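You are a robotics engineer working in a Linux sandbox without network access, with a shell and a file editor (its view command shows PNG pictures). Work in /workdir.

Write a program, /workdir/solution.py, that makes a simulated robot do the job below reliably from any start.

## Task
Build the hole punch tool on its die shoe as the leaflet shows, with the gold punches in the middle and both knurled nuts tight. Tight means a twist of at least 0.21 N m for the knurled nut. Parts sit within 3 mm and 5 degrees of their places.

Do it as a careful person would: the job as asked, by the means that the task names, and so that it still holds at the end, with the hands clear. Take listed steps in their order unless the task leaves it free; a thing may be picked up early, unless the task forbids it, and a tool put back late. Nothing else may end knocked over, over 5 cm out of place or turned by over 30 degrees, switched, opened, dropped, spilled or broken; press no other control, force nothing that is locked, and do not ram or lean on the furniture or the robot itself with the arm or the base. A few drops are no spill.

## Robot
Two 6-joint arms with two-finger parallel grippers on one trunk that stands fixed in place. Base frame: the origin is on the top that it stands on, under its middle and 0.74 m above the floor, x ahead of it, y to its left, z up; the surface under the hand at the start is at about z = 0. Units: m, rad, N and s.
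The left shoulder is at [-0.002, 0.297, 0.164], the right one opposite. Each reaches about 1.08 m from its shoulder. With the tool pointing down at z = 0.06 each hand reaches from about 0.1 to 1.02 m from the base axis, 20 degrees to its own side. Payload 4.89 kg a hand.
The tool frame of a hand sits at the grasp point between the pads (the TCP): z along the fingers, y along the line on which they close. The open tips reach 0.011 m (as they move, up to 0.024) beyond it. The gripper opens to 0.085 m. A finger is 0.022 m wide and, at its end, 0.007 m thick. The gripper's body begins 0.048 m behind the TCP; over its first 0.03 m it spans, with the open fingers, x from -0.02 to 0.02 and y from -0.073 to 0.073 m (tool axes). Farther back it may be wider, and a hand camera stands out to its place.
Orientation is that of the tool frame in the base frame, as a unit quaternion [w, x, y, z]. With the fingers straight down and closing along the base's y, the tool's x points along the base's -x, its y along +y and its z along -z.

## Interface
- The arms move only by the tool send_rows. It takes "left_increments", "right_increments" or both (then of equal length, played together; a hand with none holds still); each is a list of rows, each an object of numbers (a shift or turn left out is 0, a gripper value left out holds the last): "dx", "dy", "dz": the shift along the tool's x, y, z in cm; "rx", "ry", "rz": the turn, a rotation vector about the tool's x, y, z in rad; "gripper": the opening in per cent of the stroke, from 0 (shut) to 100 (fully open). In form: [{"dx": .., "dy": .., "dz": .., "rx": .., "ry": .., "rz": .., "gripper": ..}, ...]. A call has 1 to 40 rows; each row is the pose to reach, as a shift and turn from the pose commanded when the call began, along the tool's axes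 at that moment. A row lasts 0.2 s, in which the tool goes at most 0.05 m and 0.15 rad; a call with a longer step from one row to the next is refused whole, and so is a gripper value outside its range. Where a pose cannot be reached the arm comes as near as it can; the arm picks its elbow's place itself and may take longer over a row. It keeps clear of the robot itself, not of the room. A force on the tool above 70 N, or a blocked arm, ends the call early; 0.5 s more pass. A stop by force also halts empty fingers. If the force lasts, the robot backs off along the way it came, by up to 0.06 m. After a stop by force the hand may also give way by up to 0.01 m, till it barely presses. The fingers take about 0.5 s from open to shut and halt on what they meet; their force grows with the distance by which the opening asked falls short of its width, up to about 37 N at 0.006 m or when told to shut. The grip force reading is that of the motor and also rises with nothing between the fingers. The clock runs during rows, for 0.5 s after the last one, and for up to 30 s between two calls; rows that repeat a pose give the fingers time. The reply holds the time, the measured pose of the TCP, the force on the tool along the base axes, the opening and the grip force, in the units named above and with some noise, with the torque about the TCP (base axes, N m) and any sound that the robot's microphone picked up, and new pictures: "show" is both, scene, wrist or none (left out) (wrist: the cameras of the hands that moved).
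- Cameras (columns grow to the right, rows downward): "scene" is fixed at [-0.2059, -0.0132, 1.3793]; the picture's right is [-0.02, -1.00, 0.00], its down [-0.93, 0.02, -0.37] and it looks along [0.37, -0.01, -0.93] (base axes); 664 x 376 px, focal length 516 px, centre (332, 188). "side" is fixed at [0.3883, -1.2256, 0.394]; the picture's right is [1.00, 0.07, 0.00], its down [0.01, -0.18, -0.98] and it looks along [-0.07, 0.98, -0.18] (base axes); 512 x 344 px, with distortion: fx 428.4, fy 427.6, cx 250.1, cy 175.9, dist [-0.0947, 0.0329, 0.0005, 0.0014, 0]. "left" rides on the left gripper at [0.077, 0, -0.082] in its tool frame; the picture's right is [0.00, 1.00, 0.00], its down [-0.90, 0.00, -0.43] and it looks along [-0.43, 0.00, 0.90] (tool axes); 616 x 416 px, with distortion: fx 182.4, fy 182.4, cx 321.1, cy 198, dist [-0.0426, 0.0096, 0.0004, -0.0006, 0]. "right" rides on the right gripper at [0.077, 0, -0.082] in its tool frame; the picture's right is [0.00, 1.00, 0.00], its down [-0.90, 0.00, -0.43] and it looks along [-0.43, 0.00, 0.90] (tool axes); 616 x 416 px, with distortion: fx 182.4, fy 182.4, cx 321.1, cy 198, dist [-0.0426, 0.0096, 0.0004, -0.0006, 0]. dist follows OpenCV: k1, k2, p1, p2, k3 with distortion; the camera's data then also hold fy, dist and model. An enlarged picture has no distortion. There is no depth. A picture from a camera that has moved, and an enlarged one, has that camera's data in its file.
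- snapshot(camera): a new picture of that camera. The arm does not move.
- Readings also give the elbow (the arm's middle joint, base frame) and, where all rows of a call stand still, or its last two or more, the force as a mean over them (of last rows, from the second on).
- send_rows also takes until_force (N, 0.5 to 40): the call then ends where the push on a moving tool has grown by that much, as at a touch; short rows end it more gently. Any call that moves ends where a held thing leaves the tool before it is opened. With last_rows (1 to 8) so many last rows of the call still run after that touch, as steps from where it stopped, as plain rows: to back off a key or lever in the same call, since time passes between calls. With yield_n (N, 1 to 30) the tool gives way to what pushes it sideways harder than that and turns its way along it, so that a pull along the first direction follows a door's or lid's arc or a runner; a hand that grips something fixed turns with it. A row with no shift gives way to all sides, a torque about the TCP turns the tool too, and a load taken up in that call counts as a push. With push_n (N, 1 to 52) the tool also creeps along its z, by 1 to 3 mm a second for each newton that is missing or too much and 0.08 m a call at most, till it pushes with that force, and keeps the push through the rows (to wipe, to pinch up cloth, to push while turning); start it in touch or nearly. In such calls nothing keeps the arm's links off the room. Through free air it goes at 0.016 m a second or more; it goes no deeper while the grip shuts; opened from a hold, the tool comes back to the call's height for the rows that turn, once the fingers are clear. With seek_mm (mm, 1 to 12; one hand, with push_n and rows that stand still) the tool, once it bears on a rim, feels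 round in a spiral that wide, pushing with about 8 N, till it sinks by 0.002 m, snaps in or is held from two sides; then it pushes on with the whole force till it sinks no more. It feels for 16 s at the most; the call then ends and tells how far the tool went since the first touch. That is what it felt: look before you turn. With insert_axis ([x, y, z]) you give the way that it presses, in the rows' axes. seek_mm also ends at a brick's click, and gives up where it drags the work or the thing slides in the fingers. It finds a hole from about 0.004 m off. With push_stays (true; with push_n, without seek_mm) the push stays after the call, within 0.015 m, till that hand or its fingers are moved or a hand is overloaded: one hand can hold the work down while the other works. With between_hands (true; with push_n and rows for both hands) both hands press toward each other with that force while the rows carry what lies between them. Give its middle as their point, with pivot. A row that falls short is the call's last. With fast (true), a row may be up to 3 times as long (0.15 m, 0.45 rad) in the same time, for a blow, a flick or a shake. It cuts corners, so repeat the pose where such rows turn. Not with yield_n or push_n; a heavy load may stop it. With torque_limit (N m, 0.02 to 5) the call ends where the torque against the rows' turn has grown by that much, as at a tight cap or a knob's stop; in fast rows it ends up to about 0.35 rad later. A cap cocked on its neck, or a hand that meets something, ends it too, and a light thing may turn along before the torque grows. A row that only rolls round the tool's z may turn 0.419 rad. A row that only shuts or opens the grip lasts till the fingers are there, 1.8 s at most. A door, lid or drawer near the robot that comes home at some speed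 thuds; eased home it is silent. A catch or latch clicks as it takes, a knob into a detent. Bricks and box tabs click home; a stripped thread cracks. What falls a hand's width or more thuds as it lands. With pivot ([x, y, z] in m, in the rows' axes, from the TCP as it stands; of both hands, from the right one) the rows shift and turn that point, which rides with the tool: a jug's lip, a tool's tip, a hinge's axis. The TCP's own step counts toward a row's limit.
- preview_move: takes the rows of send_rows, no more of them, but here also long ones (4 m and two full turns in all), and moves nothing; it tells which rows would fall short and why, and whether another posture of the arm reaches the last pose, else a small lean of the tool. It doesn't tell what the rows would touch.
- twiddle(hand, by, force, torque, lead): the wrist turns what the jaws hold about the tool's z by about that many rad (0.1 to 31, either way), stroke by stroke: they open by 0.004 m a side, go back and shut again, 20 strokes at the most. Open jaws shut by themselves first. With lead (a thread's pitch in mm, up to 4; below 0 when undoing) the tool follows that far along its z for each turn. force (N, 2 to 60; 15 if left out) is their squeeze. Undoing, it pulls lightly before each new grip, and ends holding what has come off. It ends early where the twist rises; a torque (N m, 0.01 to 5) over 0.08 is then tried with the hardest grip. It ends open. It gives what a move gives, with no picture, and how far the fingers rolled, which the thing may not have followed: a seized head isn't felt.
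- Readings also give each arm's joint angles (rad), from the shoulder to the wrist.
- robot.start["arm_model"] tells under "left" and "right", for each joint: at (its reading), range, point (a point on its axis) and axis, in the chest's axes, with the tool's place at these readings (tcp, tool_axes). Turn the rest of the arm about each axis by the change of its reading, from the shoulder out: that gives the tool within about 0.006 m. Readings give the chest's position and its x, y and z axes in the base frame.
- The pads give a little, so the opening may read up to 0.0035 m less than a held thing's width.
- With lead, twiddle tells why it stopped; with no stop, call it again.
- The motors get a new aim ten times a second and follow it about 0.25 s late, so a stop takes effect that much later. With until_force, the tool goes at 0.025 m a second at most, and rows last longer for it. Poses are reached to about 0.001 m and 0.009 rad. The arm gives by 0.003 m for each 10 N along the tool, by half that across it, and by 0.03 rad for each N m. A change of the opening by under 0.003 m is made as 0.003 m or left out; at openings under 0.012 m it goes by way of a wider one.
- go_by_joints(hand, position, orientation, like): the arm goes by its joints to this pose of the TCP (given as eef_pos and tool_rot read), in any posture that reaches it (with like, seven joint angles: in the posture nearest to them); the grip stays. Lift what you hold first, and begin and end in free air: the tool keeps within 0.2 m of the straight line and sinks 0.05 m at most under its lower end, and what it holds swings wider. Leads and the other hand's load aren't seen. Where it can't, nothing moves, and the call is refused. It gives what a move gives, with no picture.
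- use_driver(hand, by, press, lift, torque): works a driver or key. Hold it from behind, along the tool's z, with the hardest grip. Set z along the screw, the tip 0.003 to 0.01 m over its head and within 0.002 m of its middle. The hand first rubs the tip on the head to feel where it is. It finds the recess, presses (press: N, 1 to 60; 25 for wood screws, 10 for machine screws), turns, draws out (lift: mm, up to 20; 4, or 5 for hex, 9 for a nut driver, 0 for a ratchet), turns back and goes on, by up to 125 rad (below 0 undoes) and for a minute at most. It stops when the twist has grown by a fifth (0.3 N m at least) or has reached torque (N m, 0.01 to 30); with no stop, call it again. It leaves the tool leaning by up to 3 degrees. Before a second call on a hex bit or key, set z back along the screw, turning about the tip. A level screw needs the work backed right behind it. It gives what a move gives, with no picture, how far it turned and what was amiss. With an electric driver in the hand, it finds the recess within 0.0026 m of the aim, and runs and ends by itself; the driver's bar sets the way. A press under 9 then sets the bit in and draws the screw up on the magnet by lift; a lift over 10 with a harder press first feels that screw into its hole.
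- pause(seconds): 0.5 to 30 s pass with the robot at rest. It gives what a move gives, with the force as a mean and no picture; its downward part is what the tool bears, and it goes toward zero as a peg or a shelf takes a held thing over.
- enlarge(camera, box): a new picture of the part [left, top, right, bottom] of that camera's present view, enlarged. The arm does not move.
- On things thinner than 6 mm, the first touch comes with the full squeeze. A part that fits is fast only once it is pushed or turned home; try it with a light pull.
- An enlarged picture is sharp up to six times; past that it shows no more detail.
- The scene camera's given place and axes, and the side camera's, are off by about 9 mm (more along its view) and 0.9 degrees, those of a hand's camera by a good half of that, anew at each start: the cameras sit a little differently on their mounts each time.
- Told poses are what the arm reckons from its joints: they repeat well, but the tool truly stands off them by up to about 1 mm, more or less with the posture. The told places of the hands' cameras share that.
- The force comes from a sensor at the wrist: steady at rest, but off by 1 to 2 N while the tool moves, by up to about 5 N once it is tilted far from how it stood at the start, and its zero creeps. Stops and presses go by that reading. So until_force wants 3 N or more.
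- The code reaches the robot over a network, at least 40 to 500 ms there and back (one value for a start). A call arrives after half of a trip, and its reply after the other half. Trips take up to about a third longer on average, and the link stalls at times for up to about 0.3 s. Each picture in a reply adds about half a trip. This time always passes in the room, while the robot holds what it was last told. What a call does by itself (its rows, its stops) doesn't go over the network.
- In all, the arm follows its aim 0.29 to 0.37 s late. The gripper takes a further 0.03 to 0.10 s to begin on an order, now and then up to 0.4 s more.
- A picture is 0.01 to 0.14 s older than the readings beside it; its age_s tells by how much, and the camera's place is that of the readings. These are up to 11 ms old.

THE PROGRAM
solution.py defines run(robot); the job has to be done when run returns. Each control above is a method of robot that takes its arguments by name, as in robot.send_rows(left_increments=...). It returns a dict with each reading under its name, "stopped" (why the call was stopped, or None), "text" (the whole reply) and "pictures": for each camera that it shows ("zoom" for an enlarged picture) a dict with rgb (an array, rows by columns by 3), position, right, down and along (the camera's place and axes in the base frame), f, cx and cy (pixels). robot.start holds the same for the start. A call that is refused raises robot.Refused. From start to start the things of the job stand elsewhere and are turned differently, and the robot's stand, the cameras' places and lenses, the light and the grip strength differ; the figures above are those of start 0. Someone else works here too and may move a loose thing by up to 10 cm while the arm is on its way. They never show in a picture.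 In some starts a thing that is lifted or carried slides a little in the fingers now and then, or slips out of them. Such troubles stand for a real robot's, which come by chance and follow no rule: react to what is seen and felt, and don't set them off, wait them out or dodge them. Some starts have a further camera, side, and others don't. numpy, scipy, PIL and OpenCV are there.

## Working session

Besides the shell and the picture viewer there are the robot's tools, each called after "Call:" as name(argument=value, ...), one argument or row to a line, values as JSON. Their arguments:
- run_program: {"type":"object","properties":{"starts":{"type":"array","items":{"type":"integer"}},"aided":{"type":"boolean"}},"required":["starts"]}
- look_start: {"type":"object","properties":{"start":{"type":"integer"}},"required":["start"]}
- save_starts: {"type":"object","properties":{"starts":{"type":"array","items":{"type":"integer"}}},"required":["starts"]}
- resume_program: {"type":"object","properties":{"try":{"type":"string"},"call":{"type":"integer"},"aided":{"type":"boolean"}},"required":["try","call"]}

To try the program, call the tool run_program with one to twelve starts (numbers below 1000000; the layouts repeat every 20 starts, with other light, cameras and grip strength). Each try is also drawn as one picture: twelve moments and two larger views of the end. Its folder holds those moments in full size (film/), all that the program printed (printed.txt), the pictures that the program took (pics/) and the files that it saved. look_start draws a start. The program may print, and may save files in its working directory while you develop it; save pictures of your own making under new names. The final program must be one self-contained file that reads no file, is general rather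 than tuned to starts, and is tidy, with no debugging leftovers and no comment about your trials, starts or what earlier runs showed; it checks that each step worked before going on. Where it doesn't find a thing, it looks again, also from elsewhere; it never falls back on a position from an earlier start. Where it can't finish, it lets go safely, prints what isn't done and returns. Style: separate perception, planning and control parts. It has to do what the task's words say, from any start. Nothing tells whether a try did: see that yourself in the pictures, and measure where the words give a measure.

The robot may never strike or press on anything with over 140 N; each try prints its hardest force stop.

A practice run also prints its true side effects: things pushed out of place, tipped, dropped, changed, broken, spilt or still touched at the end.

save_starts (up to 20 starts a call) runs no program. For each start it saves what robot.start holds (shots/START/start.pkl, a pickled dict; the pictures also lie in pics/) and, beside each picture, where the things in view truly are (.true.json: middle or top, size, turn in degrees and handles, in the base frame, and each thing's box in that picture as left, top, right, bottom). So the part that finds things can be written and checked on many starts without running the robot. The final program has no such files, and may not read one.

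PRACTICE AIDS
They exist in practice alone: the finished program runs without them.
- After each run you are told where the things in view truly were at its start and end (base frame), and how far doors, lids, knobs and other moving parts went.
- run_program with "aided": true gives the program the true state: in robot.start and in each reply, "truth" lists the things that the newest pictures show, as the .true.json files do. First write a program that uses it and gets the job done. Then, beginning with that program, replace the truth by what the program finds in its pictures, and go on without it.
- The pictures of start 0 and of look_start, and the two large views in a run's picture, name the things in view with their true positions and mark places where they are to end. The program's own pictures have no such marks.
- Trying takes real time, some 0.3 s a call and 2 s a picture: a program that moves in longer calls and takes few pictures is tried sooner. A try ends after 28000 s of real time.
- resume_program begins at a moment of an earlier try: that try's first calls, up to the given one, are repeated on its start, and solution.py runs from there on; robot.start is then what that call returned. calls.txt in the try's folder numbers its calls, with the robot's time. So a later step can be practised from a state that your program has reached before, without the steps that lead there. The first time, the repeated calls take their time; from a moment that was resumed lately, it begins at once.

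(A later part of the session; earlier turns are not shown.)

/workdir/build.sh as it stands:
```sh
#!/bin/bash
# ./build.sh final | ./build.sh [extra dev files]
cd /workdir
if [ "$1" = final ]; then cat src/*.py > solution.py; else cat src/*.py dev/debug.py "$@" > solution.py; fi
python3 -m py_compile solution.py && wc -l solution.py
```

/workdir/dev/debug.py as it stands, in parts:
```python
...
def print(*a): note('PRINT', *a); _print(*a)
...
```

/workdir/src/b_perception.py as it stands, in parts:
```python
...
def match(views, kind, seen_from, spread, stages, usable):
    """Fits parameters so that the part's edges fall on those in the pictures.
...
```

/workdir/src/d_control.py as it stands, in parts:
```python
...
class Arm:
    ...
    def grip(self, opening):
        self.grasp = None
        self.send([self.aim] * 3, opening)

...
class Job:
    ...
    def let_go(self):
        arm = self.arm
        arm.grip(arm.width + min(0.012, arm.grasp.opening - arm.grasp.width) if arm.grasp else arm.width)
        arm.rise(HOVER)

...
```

```bash
cd /workdir && wc -l src/* && cut -c1-170 runs/020_start2/notes.txt | sed -n '1,125p' | grep -v "stop feel\|stop  \|stop insert"; grep -A22 -B3 slipped runs/020_start5/notes.txt | cut -c1-170; tail -3 runs/020_start5/notes.txt; grep cpu runs/020_start5/notes.txt | tail -1
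```

```text
  269 src/a_model.py
  463 src/b_perception.py
  272 src/c_planning.py
  541 src/d_control.py
 1545 total
shoe [330.1  19.9] -90.21 0.97
shoe [330.1  19.6] -90.25 0.97
  stock die plate [218.9 131.5   6. ] tilt 0 yaw -84 q 0.95
  stock guide plate [309.1 266.2   6. ] tilt 0 yaw -85 q 0.99
  stock head plate [418.4 207.8   5. ] tilt 0 yaw -103 q 0.94
shoe [330.3  19.6] -89.86 0.97
shoe [330.4  19.6] -89.91 0.98
  stock punch block [ 467.7 -221.4   15. ] tilt 0 yaw -56 q 0.93
  stock parts board [ 160.4 -118.9    4. ] tilt 0 yaw -123 q 0.78
  stock gold punch [ 498.6 -266.    24. ] tilt 0 yaw 0 q 0.88
  stock gold punch [ 438.4 -175.9   24. ] tilt 0 yaw 0 q 0.84
  stock black punch [ 478.5 -235.9   24. ] tilt 0 yaw 0 q 0.84
  stock black punch [ 458.5 -205.9   24. ] tilt 0 yaw 0 q 0.82
  stock spring [ 162.5 -163.1   23. ] tilt 0 yaw 0 q 0.96
  stock spring [ 201.6 -102.9   23. ] tilt 0 yaw 0 q 0.96
  stock nut [ 117.3 -133.7   16.5] tilt 0 yaw 0 q 0.90
  stock nut [156.5 -73.2  16.5] tilt 0 yaw 0 q 0.84
die plate 71.50 cpu 3.37
  move die plate [218.9 131.5   6. ] tilt 0 yaw -84 q 0.95 | grasp [-83.5   0.   -0. ] w 50/74 | to seat [330.1  19.6  26. ] [-90.2   0.   -0. ]
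    #20 confirm shift [ 0.8 -0.1  0. ] turn [ 0.   0.  -0.8] q 0.97
    #21 confirm shift [ 0.1 -0.4  0. ] turn [ 0.   0.  -0.2] q 0.90
    gripped 50.0 [ 0.8 -0.2  0.3] 34.20
    #22 check_grasp shift [-0.   0.9  1. ] turn [1.7 1.  0. ] q 0.95
    #23 check_grasp shift [-0.  -0.  -0.1] turn [-0.   0.8 -0.1] q 0.90
    left [ 0.3 -0.2  0.8] True
    #24 verify shift [ 0.3 -0.2  0.8] turn [0. 0. 0.] q 0.85
right spring 96.90 cpu 3.72
  move spring [ 201.6 -102.9   23. ] tilt 0 yaw 0 q 0.96 | grasp [90.  0. -0.] w 24/48 | to seat [330.5 -42.4  35. ] [90.  0. -0.]
    #25 confirm shift [0.6 0.8 0. ] turn [0. 0. 0.] q 0.90
    #26 confirm shift [ 0.2 -0.6  0. ] turn [0. 0. 0.] q 0.82
    gripped 23.6 [-0.3  0.3  0.7] 33.20
    #27 check_grasp shift [ 0.   0.  -0.2] turn [-0. -0.  0.] q 0.68
    #28 check_grasp shift [ 0.  0. -0.] turn [-0.  0. -0.] q 0.70
    left [ 0.5  0.5 -0. ] True
    #29 verify shift [-0.1 -0.   0.4] turn [ 0.  0. -0.] q 0.75
left spring 133.30 cpu 4.16
  move spring [ 162.5 -163.1   23. ] tilt 0 yaw 0 q 0.96 | grasp [90.  0. -0.] w 24/48 | to seat [330.3  81.6  35. ] [90.  0. -0.]
    #30 confirm shift [0.4 0.6 0. ] turn [0. 0. 0.] q 0.87
    #31 confirm shift [ 0.3 -0.4  0. ] turn [0. 0. 0.] q 0.83
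    gripped 23.6 [-0.2  0.6  1. ] 33.50
    #32 check_grasp shift [0.  0.  0.2] turn [0. 0. 0.] q 0.73
    #33 check_grasp shift [ 0.   0.  -0.2] turn [ 0. -0. -0.] q 0.82
    left [0.2 0.4 0.3] True
    #34 verify shift [ 0.  -0.   1.7] turn [ 0.  0. -0.] q 0.83
guide plate 167.40 cpu 4.62
  move guide plate [309.1 266.2   6. ] tilt 0 yaw -85 q 0.99 | grasp [-84.7   0.   -0. ] w 44/68 | to seat [330.1  19.6  56. ] [-90.2   0.   -0. ]
    #35 confirm shift [0.1 0.  0. ] turn [ 0.   0.  -1.1] q 0.99
PRINT The guide plate: the fingers met something
  stock head plate [418.2 207.6   5. ] tilt 0 yaw -103 q 0.94
guide plate 194.50 cpu 5.24
    #37 blobs guide plate [[259.0, 206.0]]
    #38 solved 3 of 3 guide plate [260.2 206.9   6. ] tilt 0 yaw -84 q 0.92
  move guide plate [260.2 206.9   6. ] tilt 0 yaw -84 q 0.92 | grasp [-83.8   0.   -0. ] w 44/68 | to seat [330.1  19.6  56. ] [-90.2   0.   -0. ]
    #41 confirm shift [ 0.2 -0.2  0. ] turn [-0.  -0.   1.5] q 1.00
    #42 confirm shift [-0.2 -0.   0. ] turn [-0.  -0.  -0.2] q 1.00
    gripped 44.1 [-0.7 -0.2  0.4] 33.60
    #43 check_grasp shift [-0.1  0.1  0.6] turn [ 1.3  0.5 -0.4] q 1.00
    #44 check_grasp shift [ 0. -0.  0.] turn [0.3 0.4 0. ] q 1.00
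    left [ 0.6 -0.3  0.9] True
    #45 verify shift [ 0.4 -0.2  1. ] turn [0. 0. 0.] q 0.98
right gold punch 233.40 cpu 6.56
  move gold punch [ 438.4 -175.9   24. ] tilt 0 yaw 0 q 0.84 | grasp [90.  0. -0.] w 14/38 | to seat [330.5  10.1  56. ] [90.  0. -0.]
    #46 confirm shift [0.1 0.2 0. ] turn [0. 0. 0.] q 0.98
    #47 confirm shift [-0.1  0.   0. ] turn [0. 0. 0.] q 0.96
    gripped 14.1 [-0.1  0.9  0.7] 33.80
    #48 check_grasp shift [0.  0.  1.1] turn [ 0.  0. -0.] q 1.00
    #49 check_grasp shift [0. 0. 0.] turn [ 0. -0.  0.] q 0.69
    left [0.  0.2 0.2] True
    #50 verify shift [ 0.2 -0.  -0. ] turn [ 0.  0. -0.] q 0.78
left gold punch 263.90 cpu 6.96
  move gold punch [ 498.6 -266.    24. ] tilt 0 yaw 0 q 0.88 | grasp [90.  0. -0.] w 14/38 | to seat [330.4  29.1  56. ] [90.  0. -0.]
    #51 confirm shift [-0.3  0.4  0. ] turn [0. 0. 0.] q 0.96
    #52 confirm shift [-0.1  0.2  0. ] turn [0. 0. 0.] q 1.00
    gripped 14.1 [-0.6  0.   0.9] 33.30
    #53 check_grasp shift [0.  0.  0.1] turn [-0.  0.  0.] q 0.96
    #54 check_grasp shift [0. 0. 0.] turn [-0. -0. -0.] q 0.68
    left [-0.  -0.1  0.9] True
    #55 verify shift [ 0.2 -0.   0.1] turn [ 0.  0. -0.] q 0.81
right black punch 287.80 cpu 7.44
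  move black punch [ 458.5 -205.9   24. ] tilt 0 yaw 0 q 0.82 | grasp [90.  0. -0.] w 14/38 | to seat [330.5  -8.9  56. ] [90.  0. -0.]
    #56 confirm shift [-0.4  0.2  0. ] turn [0. 0. 0.] q 0.86
    #57 confirm shift [0.3 0.8 0. ] turn [0. 0. 0.] q 0.95
    gripped 14.1 [-0.6  0.8  0.6] 33.30
    #58 check_grasp shift [0.  0.  0.2] turn [ 0. -0. -0.] q 1.00
    #59 check_grasp shift [ 0.  0. -0.] turn [ 0. -0.  0.] q 1.00
    left [ 0.3 -0.   0.3] True
    #60 verify shift [ 0.2 -0.  -0.2] turn [ 0.  0. -0.] q 0.79
left black punch 310.80 cpu 7.88
  move black punch [ 478.5 -235.9   24. ] tilt 0 yaw 0 q 0.84 | grasp [90.  0. -0.] w 14/38 | to seat [330.4  48.1  56. ] [90.  0. -0.]
    #61 confirm shift [-0.5  0.2  0. ] turn [0. 0. 0.] q 0.85
    #62 confirm shift [0.2 0.5 0. ] turn [0. 0. 0.] q 0.97
    gripped 14.1 [-0.2  0.6  1.1] 33.40
    #63 check_grasp shift [0.  0.  0.8] turn [ 0. -0. -0.] q 0.99
    #64 check_grasp shift [0.  0.  0.1] turn [-0. -0.  0.] q 0.98
    left [-0.3 -0.   0.5] True
    #65 verify shift [-0.2  0.   0.3] turn [ 0.  0. -0.] q 0.86
head plate 334.50 cpu 8.32
  move head plate [418.2 207.6   5. ] tilt 0 yaw -103 q 0.94 | grasp [-103.4    0.    -0. ] w 36/60 | to seat [330.1  19.6  81. ] [-90.2   0.   -0. ]
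    #66 confirm shift [0.6 1.  0. ] turn [ 0.   0.  -1.7] q 1.00
    #67 confirm shift [-0.2  0.   0. ] turn [ 0.   0.  -0.8] q 0.97
    gripped 35.9 [ 0.4  0.5 -0.3] 34.10
    #68 check_grasp shift [-0.   0.1  0.2] turn [1.5 0.4 2.9] q 0.98
    #69 check_grasp shift [-0.  -0.3 -0.3] turn [-0.7  0.4  2.1] q 0.92
    left [-0.1 -0.4  0.7] True
    #70 verify shift [0.1 0.1 0.8] turn [0. 0. 0.] q 0.88
right nut 369.40 cpu 8.65
  move nut [156.5 -73.2  16.5] tilt 0 yaw 0 q 0.84 | grasp [90.  0. -0.] w 30/54 | to seat [330.5 -42.4  94.5] [90.  0. -0.]
    #71 confirm shift [1.  0.8 0. ] turn [0. 0. 0.] q 0.99
    #72 confirm shift [-0.3  0.4  0. ] turn [0. 0. 0.] q 0.97
    gripped 30.0 [-0.1  1.1  1. ] 33.50
    #73 check_grasp shift [0.  0.  0.5] turn [-0. -0. -0.] q 0.96
    #74 check_grasp shift [0.  0.  0.1] turn [0. 0. 0.] q 0.97
    left [-0.4  0.5  8.8] True
    twist 9.8 0.30 False rolled 19.20 [329.9 -42.3 117.6]
    gripped 36.0 [ 0.7 -0.4 -0.2] 26.40
    #62 check_grasp shift [-0.4  0.7  0.4] turn [-0.8 -1.2  0.1] q 1.00
      stop bring  the held thing left the tool; the commanded pos |  [399.5 279.2 141.5] [ 0.1  0.5 -0.3] w 0.0
PRINT The head plate: it slipped out of the fingers
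    gripped 0.0 [ 0.1  0.5 -0.4] 19.50
head plate 401.20 cpu 7.39
    #64 blobs head plate [[392.0, 300.0]]
    #65 solved 3 of 3 head plate [393.8 296.8   5. ] tilt 0 yaw -62 q 0.79
  move head plate [393.8 296.8   5. ] tilt 0 yaw -62 q 0.79 | grasp [-62.2   0.   -0. ] w 36/60 | to seat [330.   20.1  81. ] [-89.9   0.   -0. ]
    #68 confirm shift [ 0.1 -0.1  0. ] turn [ 0. -0. -1.] q 0.96
    #69 confirm shift [ 0.2 -0.1  0. ] turn [ 0.  -0.  -0.2] q 0.95
    gripped 36.0 [-0.9 -0.2  0.8] 27.00
    #70 check_grasp shift [-0.1 -0.1  0.4] turn [-1.2 -1.   0. ] q 1.00
    #71 check_grasp shift [ 0.   0.2 -0. ] turn [-1.9 -0.6 -0.8] q 0.81
      stop feel  the force on the tool changed by as much as was |  [329.7  19.9 101.2] [0.4 0.4 0.4] w 36.0
    left [-0.4  0.   0.7] True
    #72 verify shift [-0.1 -0.2 -1.2] turn [0. 0. 0.] q 0.85
right nut 447.40 cpu 8.59
  move nut [ 111.2 -100.1   16.5] tilt 0 yaw 0 q 0.84 | grasp [90.  0. -0.] w 30/54 | to seat [329.7 -42.1  94.5] [90.  0. -0.]
    #73 confirm shift [0.1 0.8 0. ] turn [0. 0. 0.] q 0.95
    #74 confirm shift [0.1 0.2 0. ] turn [0. 0. 0.] q 0.97
    gripped 30.0 [-0.5 -0.1  0.7] 27.20
    #75 check_grasp shift [ 0.   0.  -0.6] turn [ 0.  0. -0.] q 0.90
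    #76 check_grasp shift [0.  0.  0.1] turn [0. 0. 0.] q 0.86
      stop feel  the force on the tool changed by as much as was |  [329.9 -42.3 123. ] [0.1 0.1 0.6] w 29.0
    left [ 0.2 -0.2  8. ] True
    twist 3.9 0.30 True rolled 5.74 [329.8  81.5 116.3]
    #82 verify shift [0.2 0.2 1.9] turn [0. 0. 0.] q 0.87
PRINT The hole punch tool is built and both nuts are tight.
left nut 630.60 cpu 9.37
```

```bash
cd /workdir && python3 - <<'E'
s=open('/workdir/src/d_control.py').read()
s=s.replace("        arm.grip(arm.width + min(0.012, arm.grasp.opening - arm.grasp.width) if arm.grasp else arm.width)\n",
"        arm.grip(arm.width + (min(0.012, arm.grasp.opening - arm.grasp.width) if arm.grasp else 0.004))\n")
open('/workdir/src/d_control.py','w').write(s)
E
cat > dev/stat.py <<'E'
import re,sys,glob,numpy as np
Q={}
for d in sorted(glob.glob(f'/workdir/runs/{sys.argv[1]}_*'),key=lambda d:int(d.split('start')[1])):
    lab='';out=[];txt=open(d+'/notes.txt').read()
    for l in txt.split('\n'):
        if ' cpu ' in l: lab=l.split(' cpu')[0].rsplit(' ',1)[0]
        m=re.match(r'\s+#(\d+) (\w+) shift \[(.*?)\] turn \[(.*?)\] q (\S+)',l)
        if m:
            v=np.array(m[3].split(),float); q=float(m[5]); k=lab.replace('right ','').replace('left ','')
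            Q.setdefault((m[2],k),[]).append([q,*v])
            if q<0.55 or abs(v).max()>(2.5 if m[2]=='verify' else 2): out.append(f'  {lab} #{m[1]} {m[2]} {v} q {q}')
        if l.startswith('PRINT') and 'is built' not in l or 'solved' in l or 'NO MOVE' in l or 'Error' in l or 'INJ' in l: out.append(' '+l.strip()[:130])
        if 'the held thing left' in l: out.append('  slip at '+l[l.index('|'):][:50])
        if '  move' in l and ('table' in l or 'tilt 0 ' not in l): out.append('  '+re.sub(r' +',' ',l[l.index('| grasp'):]))
    print(d.split('/')[-1],'OK' if 'is built' in txt else 'FAILED','grip',(re.findall(r'gripped \S+ \[.*?\] (\S+)',txt) or [0])[0],'seeks',txt.count('    seek'))
    if out and len(sys.argv)<3: print('\n'.join(out))
if len(sys.argv)>2:
    np.set_printoptions(suppress=True,precision=2)
    for k,v in sorted(Q.items()):
        v=np.array(v); print(k,len(v),'q',np.percentile(v[:,0],[0,5,50]),'mean',v[:,1:].mean(0),'sd',v[:,1:].std(0))
E
./build.sh
```

```text
1612 solution.py
```

Call:
run_program(
  starts=[6,8,9,11,14,15,17,18,19,20],
)

```text
start 6: the program ran to its end; ended at 740 s after 255 calls; force stops 0; side effects: none; picture: runs/021_start6/film.png
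truly, at the start (base frame, m): black die plate middle [0.145, 0.15, 0.006], turned -70.0 degrees; silver guide plate middle [0.304, 0.248, 0.006], turned -75.0 degrees; blue head plate middle [0.471, 0.269, 0.005], turned -83.0 degrees; thin black punch middle [0.423, -0.169, 0.024], turned -94.0 degrees; thick gold punch middle [0.418, -0.241, 0.024], turned -94.0 degrees; thick gold punch middle [0.425, -0.133, 0.024], turned -94.0 degrees; thin black punch middle [0.421, -0.205, 0.024], turned -94.0 degrees; red die spring middle [0.337, -0.163, 0.023], turned -95.0 degrees; red die spring middle [0.332, -0.235, 0.023], turned -95.0 degrees; knurled nut middle [0.284, -0.158, 0.017], turned -95.0 degrees; knurled nut middle [0.278, -0.23, 0.017], turned -95.0 degrees; leaflet middle [0.576, -0.076, 0.133], turned -87.0 degrees
truly, at the end (base frame, m): black die plate middle [0.33, 0.02, 0.026], turned -90.0 degrees; silver guide plate middle [0.33, 0.02, 0.056], turned -90.0 degrees; blue head plate middle [0.33, 0.02, 0.082], turned -90.0 degrees; thin black punch middle [0.329, 0.048, 0.056], turned -94.0 degrees; thick gold punch middle [0.33, 0.01, 0.056], turned -94.0 degrees; thick gold punch middle [0.33, 0.029, 0.056], turned -94.0 degrees; thin black punch middle [0.33, -0.009, 0.056], turned -94.0 degrees; red die spring middle [0.33, 0.082, 0.035], turned -95.0 degrees; red die spring middle [0.33, -0.041, 0.035], turned -95.0 degrees; knurled nut middle [0.33, -0.042, 0.095], turned -119.0 degrees; knurled nut middle [0.33, 0.082, 0.095], turned -115.0 degrees; parts board middle [0.308, -0.197, 0.011], turned -95.0 degrees; punch block middle [0.421, -0.187, 0.015], turned -94.0 degrees; leaflet middle [0.576, -0.076, 0.133], turned -87.0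 degrees
The hole punch tool is built and both nuts are tight.

start 8: the program ran to its end; ended at 783 s after 282 calls; force stops 0; side effects: none; picture: runs/021_start8/film.png
truly, at the start (base frame, m): black die plate middle [0.223, 0.171, 0.006], turned -118.0 degrees; silver guide plate middle [0.332, 0.239, 0.006], turned -85.0 degrees; blue head plate middle [0.4, 0.21, 0.005], turned -87.0 degrees; thin black punch middle [0.412, -0.198, 0.024], turned -115.0 degrees; thick gold punch middle [0.382, -0.263, 0.024], turned -115.0 degrees; thick gold punch middle [0.427, -0.165, 0.024], turned -115.0 degrees; thin black punch middle [0.397, -0.231, 0.024], turned -115.0 degrees; red die spring middle [0.208, -0.17, 0.023], turned -117.0 degrees; red die spring middle [0.176, -0.234, 0.023], turned -117.0 degrees; knurled nut middle [0.16, -0.145, 0.017], turned -117.0 degrees; knurled nut middle [0.127, -0.21, 0.017], turned -117.0 degrees; leaflet middle [0.608, 0.148, 0.133], turned -107.0 degrees; punch block middle [0.404, -0.214, 0.015], turned -115.0 degrees
truly, at the end (base frame, m): black die plate middle [0.33, 0.02, 0.026], turned -90.0 degrees; silver guide plate middle [0.33, 0.02, 0.056], turned -90.0 degrees; blue head plate middle [0.33, 0.021, 0.082], turned -90.0 degrees; thin black punch middle [0.33, 0.049, 0.056], turned -115.0 degrees; thick gold punch middle [0.33, 0.029, 0.056], turned -115.0 degrees; thick gold punch middle [0.33, 0.011, 0.056], turned -115.0 degrees; thin black punch middle [0.33, -0.009, 0.056], turned -115.0 degrees; red die spring middle [0.33, 0.082, 0.035], turned -112.0 degrees; red die spring middle [0.33, -0.041, 0.035], turned -86.0 degrees; knurled nut middle [0.33, -0.042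, 0.095], turned -130.0 degrees; knurled nut middle [0.33, 0.082, 0.095], turned -122.0 degrees; punch block middle [0.404, -0.214, 0.015], turned -115.0 degrees; parts board middle [0.169, -0.19, 0.011], turned -117.0 degrees; leaflet middle [0.608, 0.148, 0.133], turned -107.0 degrees
The hole punch tool is built and both nuts are tight.

start 9: the program ran to its end; ended at 832 s after 284 calls; force stops 0; side effects: none; picture: runs/021_start9/film.png
truly, at the start (base frame, m): black die plate middle [0.153, 0.186, 0.006], turned -108.0 degrees; silver guide plate middle [0.319, 0.229, 0.006], turned -61.0 degrees; blue head plate middle [0.445, 0.264, 0.005], turned -91.0 degrees; thin black punch middle [0.426, -0.166, 0.024], turned -80.0 degrees; thick gold punch middle [0.438, -0.237, 0.024], turned -80.0 degrees; thick gold punch middle [0.42, -0.13, 0.024], turned -80.0 degrees; thin black punch middle [0.432, -0.201, 0.024], turned -80.0 degrees; red die spring middle [0.283, -0.207, 0.023], turned -91.0 degrees; red die spring middle [0.282, -0.279, 0.023], turned -91.0 degrees; knurled nut middle [0.229, -0.206, 0.017], turned -91.0 degrees; knurled nut middle [0.228, -0.278, 0.017], turned -91.0 degrees; leaflet middle [0.611, 0.105, 0.133], turned -89.0 degrees
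truly, at the end (base frame, m): black die plate middle [0.33, 0.02, 0.026], turned -90.0 degrees; silver guide plate middle [0.33, 0.02, 0.056], turned -90.0 degrees; blue head plate middle [0.33, 0.02, 0.082], turned -90.0 degrees; thin black punch middle [0.329, -0.009, 0.056], turned -79.0 degrees; thick gold punch middle [0.329, 0.011, 0.056], turned -79.0 degrees; thick gold punch middle [0.329, 0.029, 0.056], turned -80.0 degrees; thin black punch middle [0.329, 0.048, 0.056], turned -79.0 degrees; red die spring middle [0.33, -0.042, 0.035], turned -91.0 degrees; red die spring middle [0.329, 0.082, 0.035], turned -91.0 degrees; knurled nut middle [0.33, -0.042, 0.095], turned -113.0 degrees; knurled nut middle [0.33, 0.082, 0.095], turned -66.0 degrees; parts board middle [0.256, -0.243, 0.011], turned -91.0 degrees; punch block middle [0.428, -0.184, 0.015], turned -81.0 degrees; leaflet middle [0.611, 0.105, 0.133], turned -89.0 degrees
The hole punch tool is built and both nuts are tight.

start 11: the program ran to its end; ended at 720 s after 266 calls; force stops 0; side effects: none; picture: runs/021_start11/film.png
truly, at the start (base frame, m): black die plate middle [0.26, 0.205, 0.006], turned -75.0 degrees; silver guide plate middle [0.348, 0.247, 0.006], turned -95.0 degrees; blue head plate middle [0.431, 0.225, 0.005], turned -91.0 degrees; thin black punch middle [0.365, -0.173, 0.024], turned -65.0 degrees; thick gold punch middle [0.395, -0.239, 0.024], turned -65.0 degrees; thick gold punch middle [0.35, -0.141, 0.024], turned -65.0 degrees; thin black punch middle [0.38, -0.206, 0.024], turned -65.0 degrees; red die spring middle [0.241, -0.096, 0.023], turned -70.0 degrees; red die spring middle [0.266, -0.163, 0.023], turned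 -70.0 degrees; knurled nut middle [0.191, -0.115, 0.017], turned -70.0 degrees; knurled nut middle [0.216, -0.182, 0.017], turned -70.0 degrees; leaflet middle [0.582, 0.065, 0.133], turned -85.0 degrees; punch block middle [0.373, -0.19, 0.015], turned -65.0 degrees; parts board middle [0.229, -0.139, 0.011], turned -70.0 degrees
truly, at the end (base frame, m): black die plate middle [0.33, 0.02, 0.026], turned -90.0 degrees; silver guide plate middle [0.33, 0.02, 0.056], turned -90.0 degrees; blue head plate middle [0.331, 0.02, 0.082], turned -90.0 degrees; thin black punch middle [0.33, 0.048, 0.056], turned -66.0 degrees; thick gold punch middle [0.33, 0.029, 0.056], turned -66.0 degrees; thick gold punch middle [0.33, 0.01, 0.056], turned -66.0 degrees; thin black punch middle [0.33, -0.009, 0.056], turned -65.0 degrees; red die spring middle [0.331, -0.043, 0.035], turned -69.0 degrees; red die spring middle [0.33, 0.082, 0.035], turned -69.0 degrees; knurled nut middle [0.33, -0.042, 0.095], turned -93.0 degrees; knurled nut middle [0.33, 0.082, 0.095], turned -95.0 degrees; punch block middle [0.373, -0.19, 0.015], turned -65.0 degrees; parts board middle [0.23, -0.139, 0.011], turned -70.0 degrees; leaflet middle [0.582, 0.065, 0.133], turned -85.0 degrees
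The hole punch tool is built and both nuts are tight.

start 14: the program ran to its end; ended at 758 s after 280 calls; force stops 0; side effects: none; picture: runs/021_start14/film.png
truly, at the start (base frame, m): black die plate middle [0.203, 0.184, 0.006], turned -77.0 degrees; silver guide plate middle [0.303, 0.234, 0.006], turned -72.0 degrees; blue head plate middle [0.396, 0.297, 0.005], turned -88.0 degrees; thin black punch middle [0.377, -0.244, 0.024], turned -79.0 degrees; thick gold punch middle [0.391, -0.315, 0.024], turned -79.0 degrees; thick gold punch middle [0.37, -0.209, 0.024], turned -79.0 degrees; thin black punch middle [0.384, -0.279, 0.024], turned -79.0 degrees; red die spring middle [0.277, -0.182, 0.023], turned -122.0 degrees; red die spring middle [0.239, -0.242, 0.023], turned -122.0 degrees; knurled nut middle [0.232, -0.153, 0.017], turned -122.0 degrees; knurled nut middle [0.193, -0.213, 0.017], turned -122.0 degrees; leaflet middle [0.56, 0.019, 0.133], turned -87.0 degrees; punch block middle [0.38, -0.262, 0.015], turned -79.0 degrees
truly, at the end (base frame, m): black die plate middle [0.33, 0.02, 0.026], turned -90.0 degrees; silver guide plate middle [0.33, 0.02, 0.056], turned -90.0 degrees; blue head plate middle [0.331, 0.02, 0.082], turned -90.0 degrees; thin black punch middle [0.33, -0.009, 0.056], turned -78.0 degrees; thick gold punch middle [0.33, 0.029, 0.056], turned -78.0 degrees; thick gold punch middle [0.33, 0.011, 0.056], turned -78.0 degrees; thin black punch middle [0.33, 0.048, 0.056], turned -78.0 degrees; red die spring middle [0.33, -0.042, 0.035], turned -110.0 degrees; red die spring middle [0.33, 0.082, 0.035], turned -112.0 degrees; knurled nut middle [0.33, -0.042, 0.095], turned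 -145.0 degrees; knurled nut middle [0.33, 0.082, 0.095], turned -138.0 degrees; punch block middle [0.381, -0.261, 0.015], turned -78.0 degrees; parts board middle [0.236, -0.198, 0.011], turned -122.0 degrees; leaflet middle [0.56, 0.019, 0.133], turned -87.0 degrees
The hole punch tool is built and both nuts are tight.

start 15: the program ran to its end; ended at 782 s after 297 calls; force stops 0; side effects: none; picture: runs/021_start15/film.png
truly, at the start (base frame, m): black die plate middle [0.246, 0.13, 0.006], turned -118.0 degrees; silver guide plate middle [0.32, 0.281, 0.006], turned -111.0 degrees; blue head plate middle [0.419, 0.196, 0.005], turned -92.0 degrees; thin black punch middle [0.385, -0.154, 0.024], turned -66.0 degrees; thick gold punch middle [0.415, -0.22, 0.024], turned -66.0 degrees; thick gold punch middle [0.371, -0.121, 0.024], turned -66.0 degrees; thin black punch middle [0.4, -0.187, 0.024], turned -66.0 degrees; red die spring middle [0.27, -0.194, 0.023], turned -75.0 degrees; red die spring middle [0.289, -0.263, 0.023], turned -75.0 degrees; knurled nut middle [0.218, -0.207, 0.017], turned -75.0 degrees; knurled nut middle [0.236, -0.277, 0.017], turned -75.0 degrees; leaflet middle [0.586, -0.046, 0.133], turned -98.0 degrees; punch block middle [0.393, -0.17, 0.015], turned -66.0 degrees
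truly, at the end (base frame, m): black die plate middle [0.33, 0.02, 0.026], turned -90.0 degrees; silver guide plate middle [0.33, 0.019, 0.056], turned -90.0 degrees; blue head plate middle [0.33, 0.02, 0.082], turned -90.0 degrees; thin black punch middle [0.33, -0.009, 0.056], turned -66.0 degrees; thick gold punch middle [0.33, 0.01, 0.056], turned -66.0 degrees; thick gold punch middle [0.33, 0.029, 0.056], turned -66.0 degrees; thin black punch middle [0.33, 0.048, 0.056], turned -66.0 degrees; red die spring middle [0.33, 0.082, 0.035], turned -74.0 degrees; red die spring middle [0.33, -0.042, 0.035], turned -69.0 degrees; knurled nut middle [0.33, -0.042, 0.095], turned -95.0 degrees; knurled nut middle [0.33, 0.082, 0.095], turned -69.0 degrees; punch block middle [0.393, -0.17, 0.015], turned -66.0 degrees; parts board middle [0.255, -0.235, 0.011], turned -75.0 degrees; leaflet middle [0.586, -0.046, 0.133], turned -98.0 degrees
The die plate: the fingers met something
The hole punch tool is built and both nuts are tight.

start 17: the program ran to its end; ended at 875 s after 279 calls; force stops 0; side effects: none; picture: runs/021_start17/film.png
truly, at the start (base frame, m): black die plate middle [0.204, 0.232, 0.006], turned -115.0 degrees; silver guide plate middle [0.292, 0.288, 0.006], turned -93.0 degrees; blue head plate middle [0.442, 0.231, 0.005], turned -90.0 degrees; thin black punch middle [0.434, -0.192, 0.024], turned -105.0 degrees; thick gold punch middle [0.415, -0.262, 0.024], turned -105.0 degrees; thick gold punch middle [0.443, -0.157, 0.024], turned -105.0 degrees; thin black punch middle [0.425, -0.227, 0.024], turned -105.0 degrees; red die spring middle [0.269, -0.185, 0.023], turned -81.0 degrees; red die spring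 middle [0.28, -0.256, 0.023], turned -81.0 degrees; knurled nut middle [0.215, -0.194, 0.017], turned -81.0 degrees; knurled nut middle [0.226, -0.265, 0.017], turned -81.0 degrees; leaflet middle [0.594, 0.0, 0.133], turned -88.0 degrees; punch block middle [0.429, -0.209, 0.015], turned -105.0 degrees; parts board middle [0.248, -0.225, 0.011], turned -81.0 degrees
truly, at the end (base frame, m): black die plate middle [0.33, 0.02, 0.026], turned -90.0 degrees; silver guide plate middle [0.33, 0.02, 0.056], turned -90.0 degrees; blue head plate middle [0.33, 0.02, 0.082], turned -90.0 degrees; thin black punch middle [0.331, 0.049, 0.056], turned -105.0 degrees; thick gold punch middle [0.331, 0.01, 0.056], turned -105.0 degrees; thick gold punch middle [0.331, 0.029, 0.056], turned -105.0 degrees; thin black punch middle [0.331, -0.009, 0.056], turned -105.0 degrees; red die spring middle [0.33, 0.083, 0.035], turned -80.0 degrees; red die spring middle [0.331, -0.042, 0.035], turned -80.0 degrees; knurled nut middle [0.33, -0.042, 0.095], turned -106.0 degrees; knurled nut middle [0.33, 0.082, 0.095], turned -73.0 degrees; punch block middle [0.429, -0.21, 0.015], turned -105.0 degrees; parts board middle [0.249, -0.225, 0.011], turned -81.0 degrees; leaflet middle [0.594, 0.0, 0.133], turned -88.0 degrees
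The hole punch tool is built and both nuts are tight.

start 18: the program ran to its end; ended at 743 s after 253 calls; force stops 0; side effects: none; picture: runs/021_start18/film.png
truly, at the start (base frame, m): black die plate middle [0.25, 0.293, 0.006], turned -94.0 degrees; silver guide plate middle [0.201, 0.126, 0.006], turned -112.0 degrees; blue head plate middle [0.345, 0.22, 0.005], turned -101.0 degrees; thin black punch middle [0.431, -0.199, 0.024], turned -103.0 degrees; thick gold punch middle [0.414, -0.269, 0.024], turned -103.0 degrees; thick gold punch middle [0.439, -0.164, 0.024], turned -103.0 degrees; thin black punch middle [0.423, -0.234, 0.024], turned -103.0 degrees; red die spring middle [0.315, -0.158, 0.023], turned -99.0 degrees; red die spring middle [0.304, -0.229, 0.023], turned -99.0 degrees; knurled nut middle [0.261, -0.15, 0.017], turned -99.0 degrees; knurled nut middle [0.251, -0.221, 0.017], turned -99.0 degrees; leaflet middle [0.626, 0.055, 0.133], turned -79.0 degrees; punch block middle [0.427, -0.217, 0.015], turned -103.0 degrees
truly, at the end (base frame, m): black die plate middle [0.33, 0.02, 0.026], turned -90.0 degrees; silver guide plate middle [0.33, 0.02, 0.056], turned -90.0 degrees; blue head plate middle [0.33, 0.02, 0.082], turned -90.0 degrees; thin black punch middle [0.33, 0.048, 0.056], turned -104.0 degrees; thick gold punch middle [0.33, 0.029, 0.056], turned -104.0 degrees; thick gold punch middle [0.33, 0.01, 0.056], turned -104.0 degrees; thin black punch middle [0.33, -0.009, 0.056], turned -104.0 degrees; red die spring middle [0.33, 0.082, 0.035], turned -99.0 degrees; red die spring middle [0.33, -0.043, 0.035], turned -99.0 degrees; knurled nut middle [0.33, 0.082, 0.095], turned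 -117.0 degrees; knurled nut middle [0.33, -0.042, 0.095], turned -122.0 degrees; punch block middle [0.426, -0.217, 0.015], turned -104.0 degrees; parts board middle [0.284, -0.19, 0.011], turned -98.0 degrees; leaflet middle [0.626, 0.055, 0.133], turned -79.0 degrees
The hole punch tool is built and both nuts are tight.

start 19: the program ran to its end; ended at 972 s after 293 calls; force stops 0; side effects: none; picture: runs/021_start19/film.png
truly, at the start (base frame, m): black die plate middle [0.181, 0.159, 0.006], turned -59.0 degrees; silver guide plate middle [0.304, 0.303, 0.006], turned -116.0 degrees; blue head plate middle [0.452, 0.144, 0.005], turned -117.0 degrees; thin black punch middle [0.47, -0.215, 0.024], turned -89.0 degrees; thick gold punch middle [0.471, -0.287, 0.024], turned -89.0 degrees; thick gold punch middle [0.47, -0.179, 0.024], turned -89.0 degrees; thin black punch middle [0.471, -0.251, 0.024], turned -89.0 degrees; red die spring middle [0.32, -0.18, 0.023], turned -119.0 degrees; red die spring middle [0.285, -0.243, 0.023], turned -119.0 degrees; knurled nut middle [0.273, -0.154, 0.017], turned -119.0 degrees; knurled nut middle [0.237, -0.216, 0.017], turned -119.0 degrees; leaflet middle [0.625, 0.102, 0.133], turned -89.0 degrees; punch block middle [0.47, -0.233, 0.015], turned -89.0 degrees; parts board middle [0.28, -0.199, 0.011], turned -119.0 degrees
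truly, at the end (base frame, m): black die plate middle [0.33, 0.02, 0.026], turned -90.0 degrees; silver guide plate middle [0.33, 0.019, 0.056], turned -90.0 degrees; blue head plate middle [0.33, 0.02, 0.082], turned -90.0 degrees; thin black punch middle [0.33, -0.009, 0.056], turned -69.0 degrees; thick gold punch middle [0.33, 0.029, 0.056], turned -90.0 degrees; thick gold punch middle [0.33, 0.01, 0.056], turned -89.0 degrees; thin black punch middle [0.33, 0.048, 0.056], turned -89.0 degrees; red die spring middle [0.33, 0.082, 0.035], turned -112.0 degrees; red die spring middle [0.331, -0.042, 0.035], turned -111.0 degrees; knurled nut middle [0.33, -0.042, 0.095], turned -134.0 degrees; knurled nut middle [0.33, 0.082, 0.095], turned -141.0 degrees; parts board middle [0.28, -0.199, 0.011], turned -119.0 degrees; punch block middle [0.471, -0.233, 0.015], turned -90.0 degrees; leaflet middle [0.625, 0.102, 0.133], turned -89.0 degrees
The left nut: it did not come tight
The hole punch tool is built and both nuts are tight.

start 20: the program ran to its end; ended at 967 s after 258 calls; force stops 0; side effects: none; picture: runs/021_start20/film.png
truly, at the start (base frame, m): black die plate middle [0.174, 0.135, 0.006], turned -75.0 degrees; silver guide plate middle [0.304, 0.244, 0.006], turned -110.0 degrees; blue head plate middle [0.405, 0.237, 0.005], turned -104.0 degrees; thin black punch middle [0.402, -0.221, 0.024], turned -60.0 degrees; thick gold punch middle [0.439, -0.283, 0.024], turned -60.0 degrees; thick gold punch middle [0.384, -0.19, 0.024], turned -60.0 degrees; thin black punch middle [0.42, -0.252, 0.024], turned -60.0 degrees; red die spring middle [0.244, -0.057, 0.023], turned -61.0 degrees; red die spring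 middle [0.279, -0.12, 0.023], turned -61.0 degrees; knurled nut middle [0.197, -0.083, 0.017], turned -61.0 degrees; knurled nut middle [0.231, -0.146, 0.017], turned -61.0 degrees; leaflet middle [0.604, 0.099, 0.133], turned -102.0 degrees; punch block middle [0.411, -0.236, 0.015], turned -60.0 degrees
truly, at the end (base frame, m): black die plate middle [0.33, 0.02, 0.026], turned -90.0 degrees; silver guide plate middle [0.33, 0.02, 0.056], turned -90.0 degrees; blue head plate middle [0.33, 0.019, 0.082], turned -90.0 degrees; thin black punch middle [0.33, -0.008, 0.056], turned -60.0 degrees; thick gold punch middle [0.33, 0.029, 0.056], turned -60.0 degrees; thick gold punch middle [0.329, 0.01, 0.056], turned -59.0 degrees; thin black punch middle [0.33, 0.048, 0.056], turned -60.0 degrees; red die spring middle [0.33, -0.042, 0.035], turned -69.0 degrees; red die spring middle [0.33, 0.082, 0.035], turned -67.0 degrees; knurled nut middle [0.33, 0.082, 0.095], turned -85.0 degrees; knurled nut middle [0.33, -0.042, 0.095], turned -80.0 degrees; punch block middle [0.411, -0.236, 0.015], turned -60.0 degrees; parts board middle [0.239, -0.101, 0.011], turned -61.0 degrees; leaflet middle [0.604, 0.099, 0.133], turned -102.0 degrees
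The hole punch tool is built and both nuts are tight.
```

```bash
cd /workdir; python3 dev/stat.py 021 | cut -c1-150; python3 dev/stat.py 021 q | tail -21; for s in 19 20 17; do echo $s; grep -E "twist|stop twist|nut [0-9]|solved" runs/021_start$s/notes.txt | cut -c1-130; done
```

```text
021_start6 OK grip 40.80 seeks 0
  left nut #74 verify [0.1 0.  2.7] q 0.9
021_start8 OK grip 27.30 seeks 0
  left spring #33 check_grasp [ 0.  0. -3.] q 0.85
  | grasp [75. 11.5 -0. ] w 30/54 | to table [ 340. -160. 8.5] [90. 11.5 -0. ]
  left nut #77 check_grasp [ 0.   0.  -2.2] q 0.94
021_start9 OK grip 27.30 seeks 0
  | grasp [45. 11.5 -0. ] w 30/54 | to table [ 360. -220. 8.5] [90. 11.5 0. ]
021_start11 OK grip 37.00 seeks 0
021_start14 OK grip 36.90 seeks 0
  | grasp [90. 11.5 0. ] w 30/54 | to table [ 400. -120. 8.5] [90. 11.5 -0. ]
021_start15 OK grip 42.30 seeks 0
 PRINT The die plate: the fingers met something
  | grasp [90. 11.5 0. ] w 30/54 | to table [ 240. -100. 8.5] [90. 11.5 -0. ]
  | grasp [60. 11.5 -0. ] w 30/54 | to table [ 240. -100. 8.5] [90. 11.5 0. ]
021_start17 OK grip 41.00 seeks 0
  left spring #34 verify [ 0.  -0.   2.7] q 0.95
  | grasp [60. 11.5 -0. ] w 30/54 | to table [ 360. -160. 8.5] [90. 11.5 0. ]
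021_start18 OK grip 44.10 seeks 0
  left gold punch #48 check_grasp [ 0.  0. -0.] q 0.51
021_start19 OK grip 26.00 seeks 0
 PRINT The left nut: it did not come tight
 #79 solved 3 of 3 nut [330.2  81.8  94.5] tilt 0 yaw 13 q 0.79
021_start20 OK grip 21.10 seeks 0
('check_grasp', 'black punch') 40 q [0.65 0.67 0.93] mean [0.   0.   0.15] sd [0.   0.   0.35]
('check_grasp', 'die plate') 20 q [0.83 0.86 0.94] mean [0.01 0.11 0.2 ] sd [0.22 0.23 0.4 ]
('check_grasp', 'gold punch') 40 q [0.51 0.61 0.71] mean [0.   0.   0.07] sd [0.   0.   0.43]
('check_grasp', 'guide plate') 20 q [0.96 0.96 0.99] mean [-0.06  0.13  0.43] sd [0.23 0.31 0.53]
('check_grasp', 'head plate') 20 q [0.74 0.74 0.92] mean [-0.06  0.05  0.01] sd [0.16 0.43 0.37]
('check_grasp', 'nut') 52 q [0.73 0.76 0.9 ] mean [0.   0.   0.12] sd [0.   0.   0.51]
('check_grasp', 'spring') 40 q [0.63 0.68 0.79] mean [ 0.    0.   -0.23] sd [0.   0.   0.91]
('confirm', 'black punch') 40 q [0.79 0.8  0.91] mean [-0.15  0.09  0.  ] sd [0.58 0.47 0.  ]
('confirm', 'die plate') 21 q [0.67 0.83 0.95] mean [ 0.29 -0.07  0.  ] sd [0.39 0.33 0.  ]
('confirm', 'gold punch') 40 q [0.91 0.92 0.96] mean [-0.08  0.1   0.  ] sd [0.45 0.44 0.  ]
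('confirm', 'guide plate') 20 q [0.8  0.81 0.98] mean [0.1  0.04 0.  ] sd [0.37 0.35 0.  ]
('confirm', 'head plate') 20 q [0.78 0.83 0.96] mean [0.2  0.22 0.  ] sd [0.37 0.44 0.  ]
('confirm', 'nut') 52 q [0.79 0.88 0.95] mean [0.12 0.21 0.  ] sd [0.38 0.29 0.  ]
('confirm', 'spring') 40 q [0.73 0.78 0.86] mean [0.26 0.03 0.  ] sd [0.52 0.53 0.  ]
('verify', 'black punch') 20 q [0.73 0.75 0.82] mean [-0.06  0.    0.17] sd [0.16 0.   0.55]
('verify', 'die plate') 10 q [0.86 0.86 0.88] mean [ 0.01 -0.21  0.45] sd [0.16 0.19 0.21]
('verify', 'gold punch') 20 q [0.75 0.77 0.79] mean [-0.03  0.    0.31] sd [0.2  0.   0.67]
('verify', 'guide plate') 10 q [0.94 0.95 0.99] mean [-0.04 -0.05  0.89] sd [0.21 0.08 0.15]
('verify', 'head plate') 10 q [0.83 0.84 0.9 ] mean [ 0.22 -0.1   0.51] sd [0.22 0.13 0.61]
('verify', 'nut') 20 q [0.85 0.86 0.92] mean [ 0.02 -0.01  1.33] sd [0.15 0.08 0.53]
('verify', 'spring') 20 q [0.6  0.61 0.76] mean [ 0.01 -0.02  1.04] sd [0.08 0.04 0.96]
19
right nut 427.20 cpu 10.27
    twist 9.3 0.30 False rolled 19.20 [329.7 -43.3 119. ]
    twist 5.2 0.30 False rolled 15.71 [330.4 -43.2 115.1]
      stop twist the twist at the wrist rose to the torque asked  |  [329.6 -42.7 114.6] [ 0.3 -0.1 -0.8] w 44.4
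    twist 1.3 0.30 True rolled 3.16 [329.6 -42.7 114.6]
left nut 629.80 cpu 10.91
    twist 10.1 0.30 False rolled 19.02 [330.5  80.9 119.7]
    twist 6.9 0.30 False rolled 15.71 [329.8  81.  117.4]
      stop twist the twist at the wrist rose to the torque asked  |  [330.5  81.4 117.8] [-0.1 -0.2 -0.3] w 45.6
    twist 4.6 0.30 True rolled 3.16 [330.5  81.4 117.8]
      stop twist the twist at the wrist rose to the torque asked  |  [330.5  81.5 117.8] [ 0.1 -0.1 -0.2] w 44.8
    twist 5.0 0.30 True rolled 0.00 [330.5  81.5 117.8]
      stop twist the twist at the wrist rose to the torque asked  |  [330.5  81.5 118. ] [ 0.1 -0.2 -0.7] w 44.8
    twist 5.0 0.30 True rolled 0.00 [330.5  81.5 118. ]
      stop twist the twist at the wrist rose to the torque asked  |  [329.8  80.8 117.6] [ 0.1  0.  -0.1] w 44.0
    twist 5.2 0.30 True rolled 2.81 [329.8  80.8 117.6]
      stop twist the twist at the wrist rose to the torque asked  |  [329.7  80.8 117.7] [-0.1 -0.2 -0.2] w 44.8
    twist 4.8 0.30 True rolled 0.00 [329.7  80.8 117.7]
      stop twist the twist at the wrist rose to the torque asked  |  [330.4  80.9 117.2] [-0.6  0.1 -0.4] w 44.4
    twist 4.9 0.30 True rolled 3.04 [330.4  80.9 117.2]
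left nut 918.50 cpu 12.37
    #79 solved 3 of 3 nut [330.2  81.8  94.5] tilt 0 yaw 13 q 0.79
      stop twist the twist at the wrist rose to the torque asked  |  [329.9  82.5 115.1] [-0.4 -0.8  0.5] w 44.8
    twist 1.6 0.26 True rolled 0.00 [329.9  82.5 115.1]
20
right nut 343.90 cpu 9.98
    twist 10.0 0.30 False rolled 19.20 [329.7 -42.1 118.2]
    twist 5.6 0.30 False rolled 15.71 [330.  -42.2 113.8]
    twist 1.2 0.30 False rolled 6.18 [329.6 -42.7 113.3]
      stop twist the twist at the wrist rose to the torque asked  |  [329.7 -42.2 113.2] [-0.4 -0.1  0. ] w 44.8
    twist 0.7 0.30 True rolled 0.14 [329.7 -42.2 113.2]
left nut 564.20 cpu 10.80
    twist 9.7 0.30 False rolled 19.02 [329.6  81.5 119.8]
    twist 6.8 0.30 False rolled 15.71 [329.9  82.3 115.8]
    twist 2.8 0.30 False rolled 12.57 [329.8  82.2 114.8]
    twist 1.8 0.30 False rolled 9.27 [329.9  82.  114.7]
    twist 1.7 0.30 False rolled 8.76 [329.8  82.3 114. ]
    twist 1.0 0.30 False rolled 5.24 [329.5  81.9 113.7]
      stop twist the twist at the wrist rose to the torque asked  |  [330.3  80.7 115. ] [-0.5  0.1  0.2] w 44.8
    twist 0.7 0.30 True rolled 1.80 [330.3  80.7 115. ]
17
right nut 447.50 cpu 9.89
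    twist 9.5 0.30 False rolled 19.20 [329.8 -42.7 119. ]
    twist 5.9 0.30 False rolled 15.71 [330.5 -42.  115.7]
      stop twist the twist at the wrist rose to the torque asked  |  [330.3 -42.2 115.3] [ 0.3 -0.4  0.5] w 44.3
    twist 2.6 0.30 True rolled 3.16 [330.3 -42.2 115.3]
left nut 651.20 cpu 10.64
left nut 682.10 cpu 11.71
    twist 10.1 0.30 False rolled 19.02 [330.1  81.5 118.7]
    twist 6.3 0.30 False rolled 15.71 [330.3  82.3 114.5]
      stop twist the twist at the wrist rose to the torque asked  |  [330.1  81.9 114.2] [-0.4  0.2  0.4] w 44.3
    twist 2.1 0.30 True rolled 3.16 [330.1  81.9 114.2]
```

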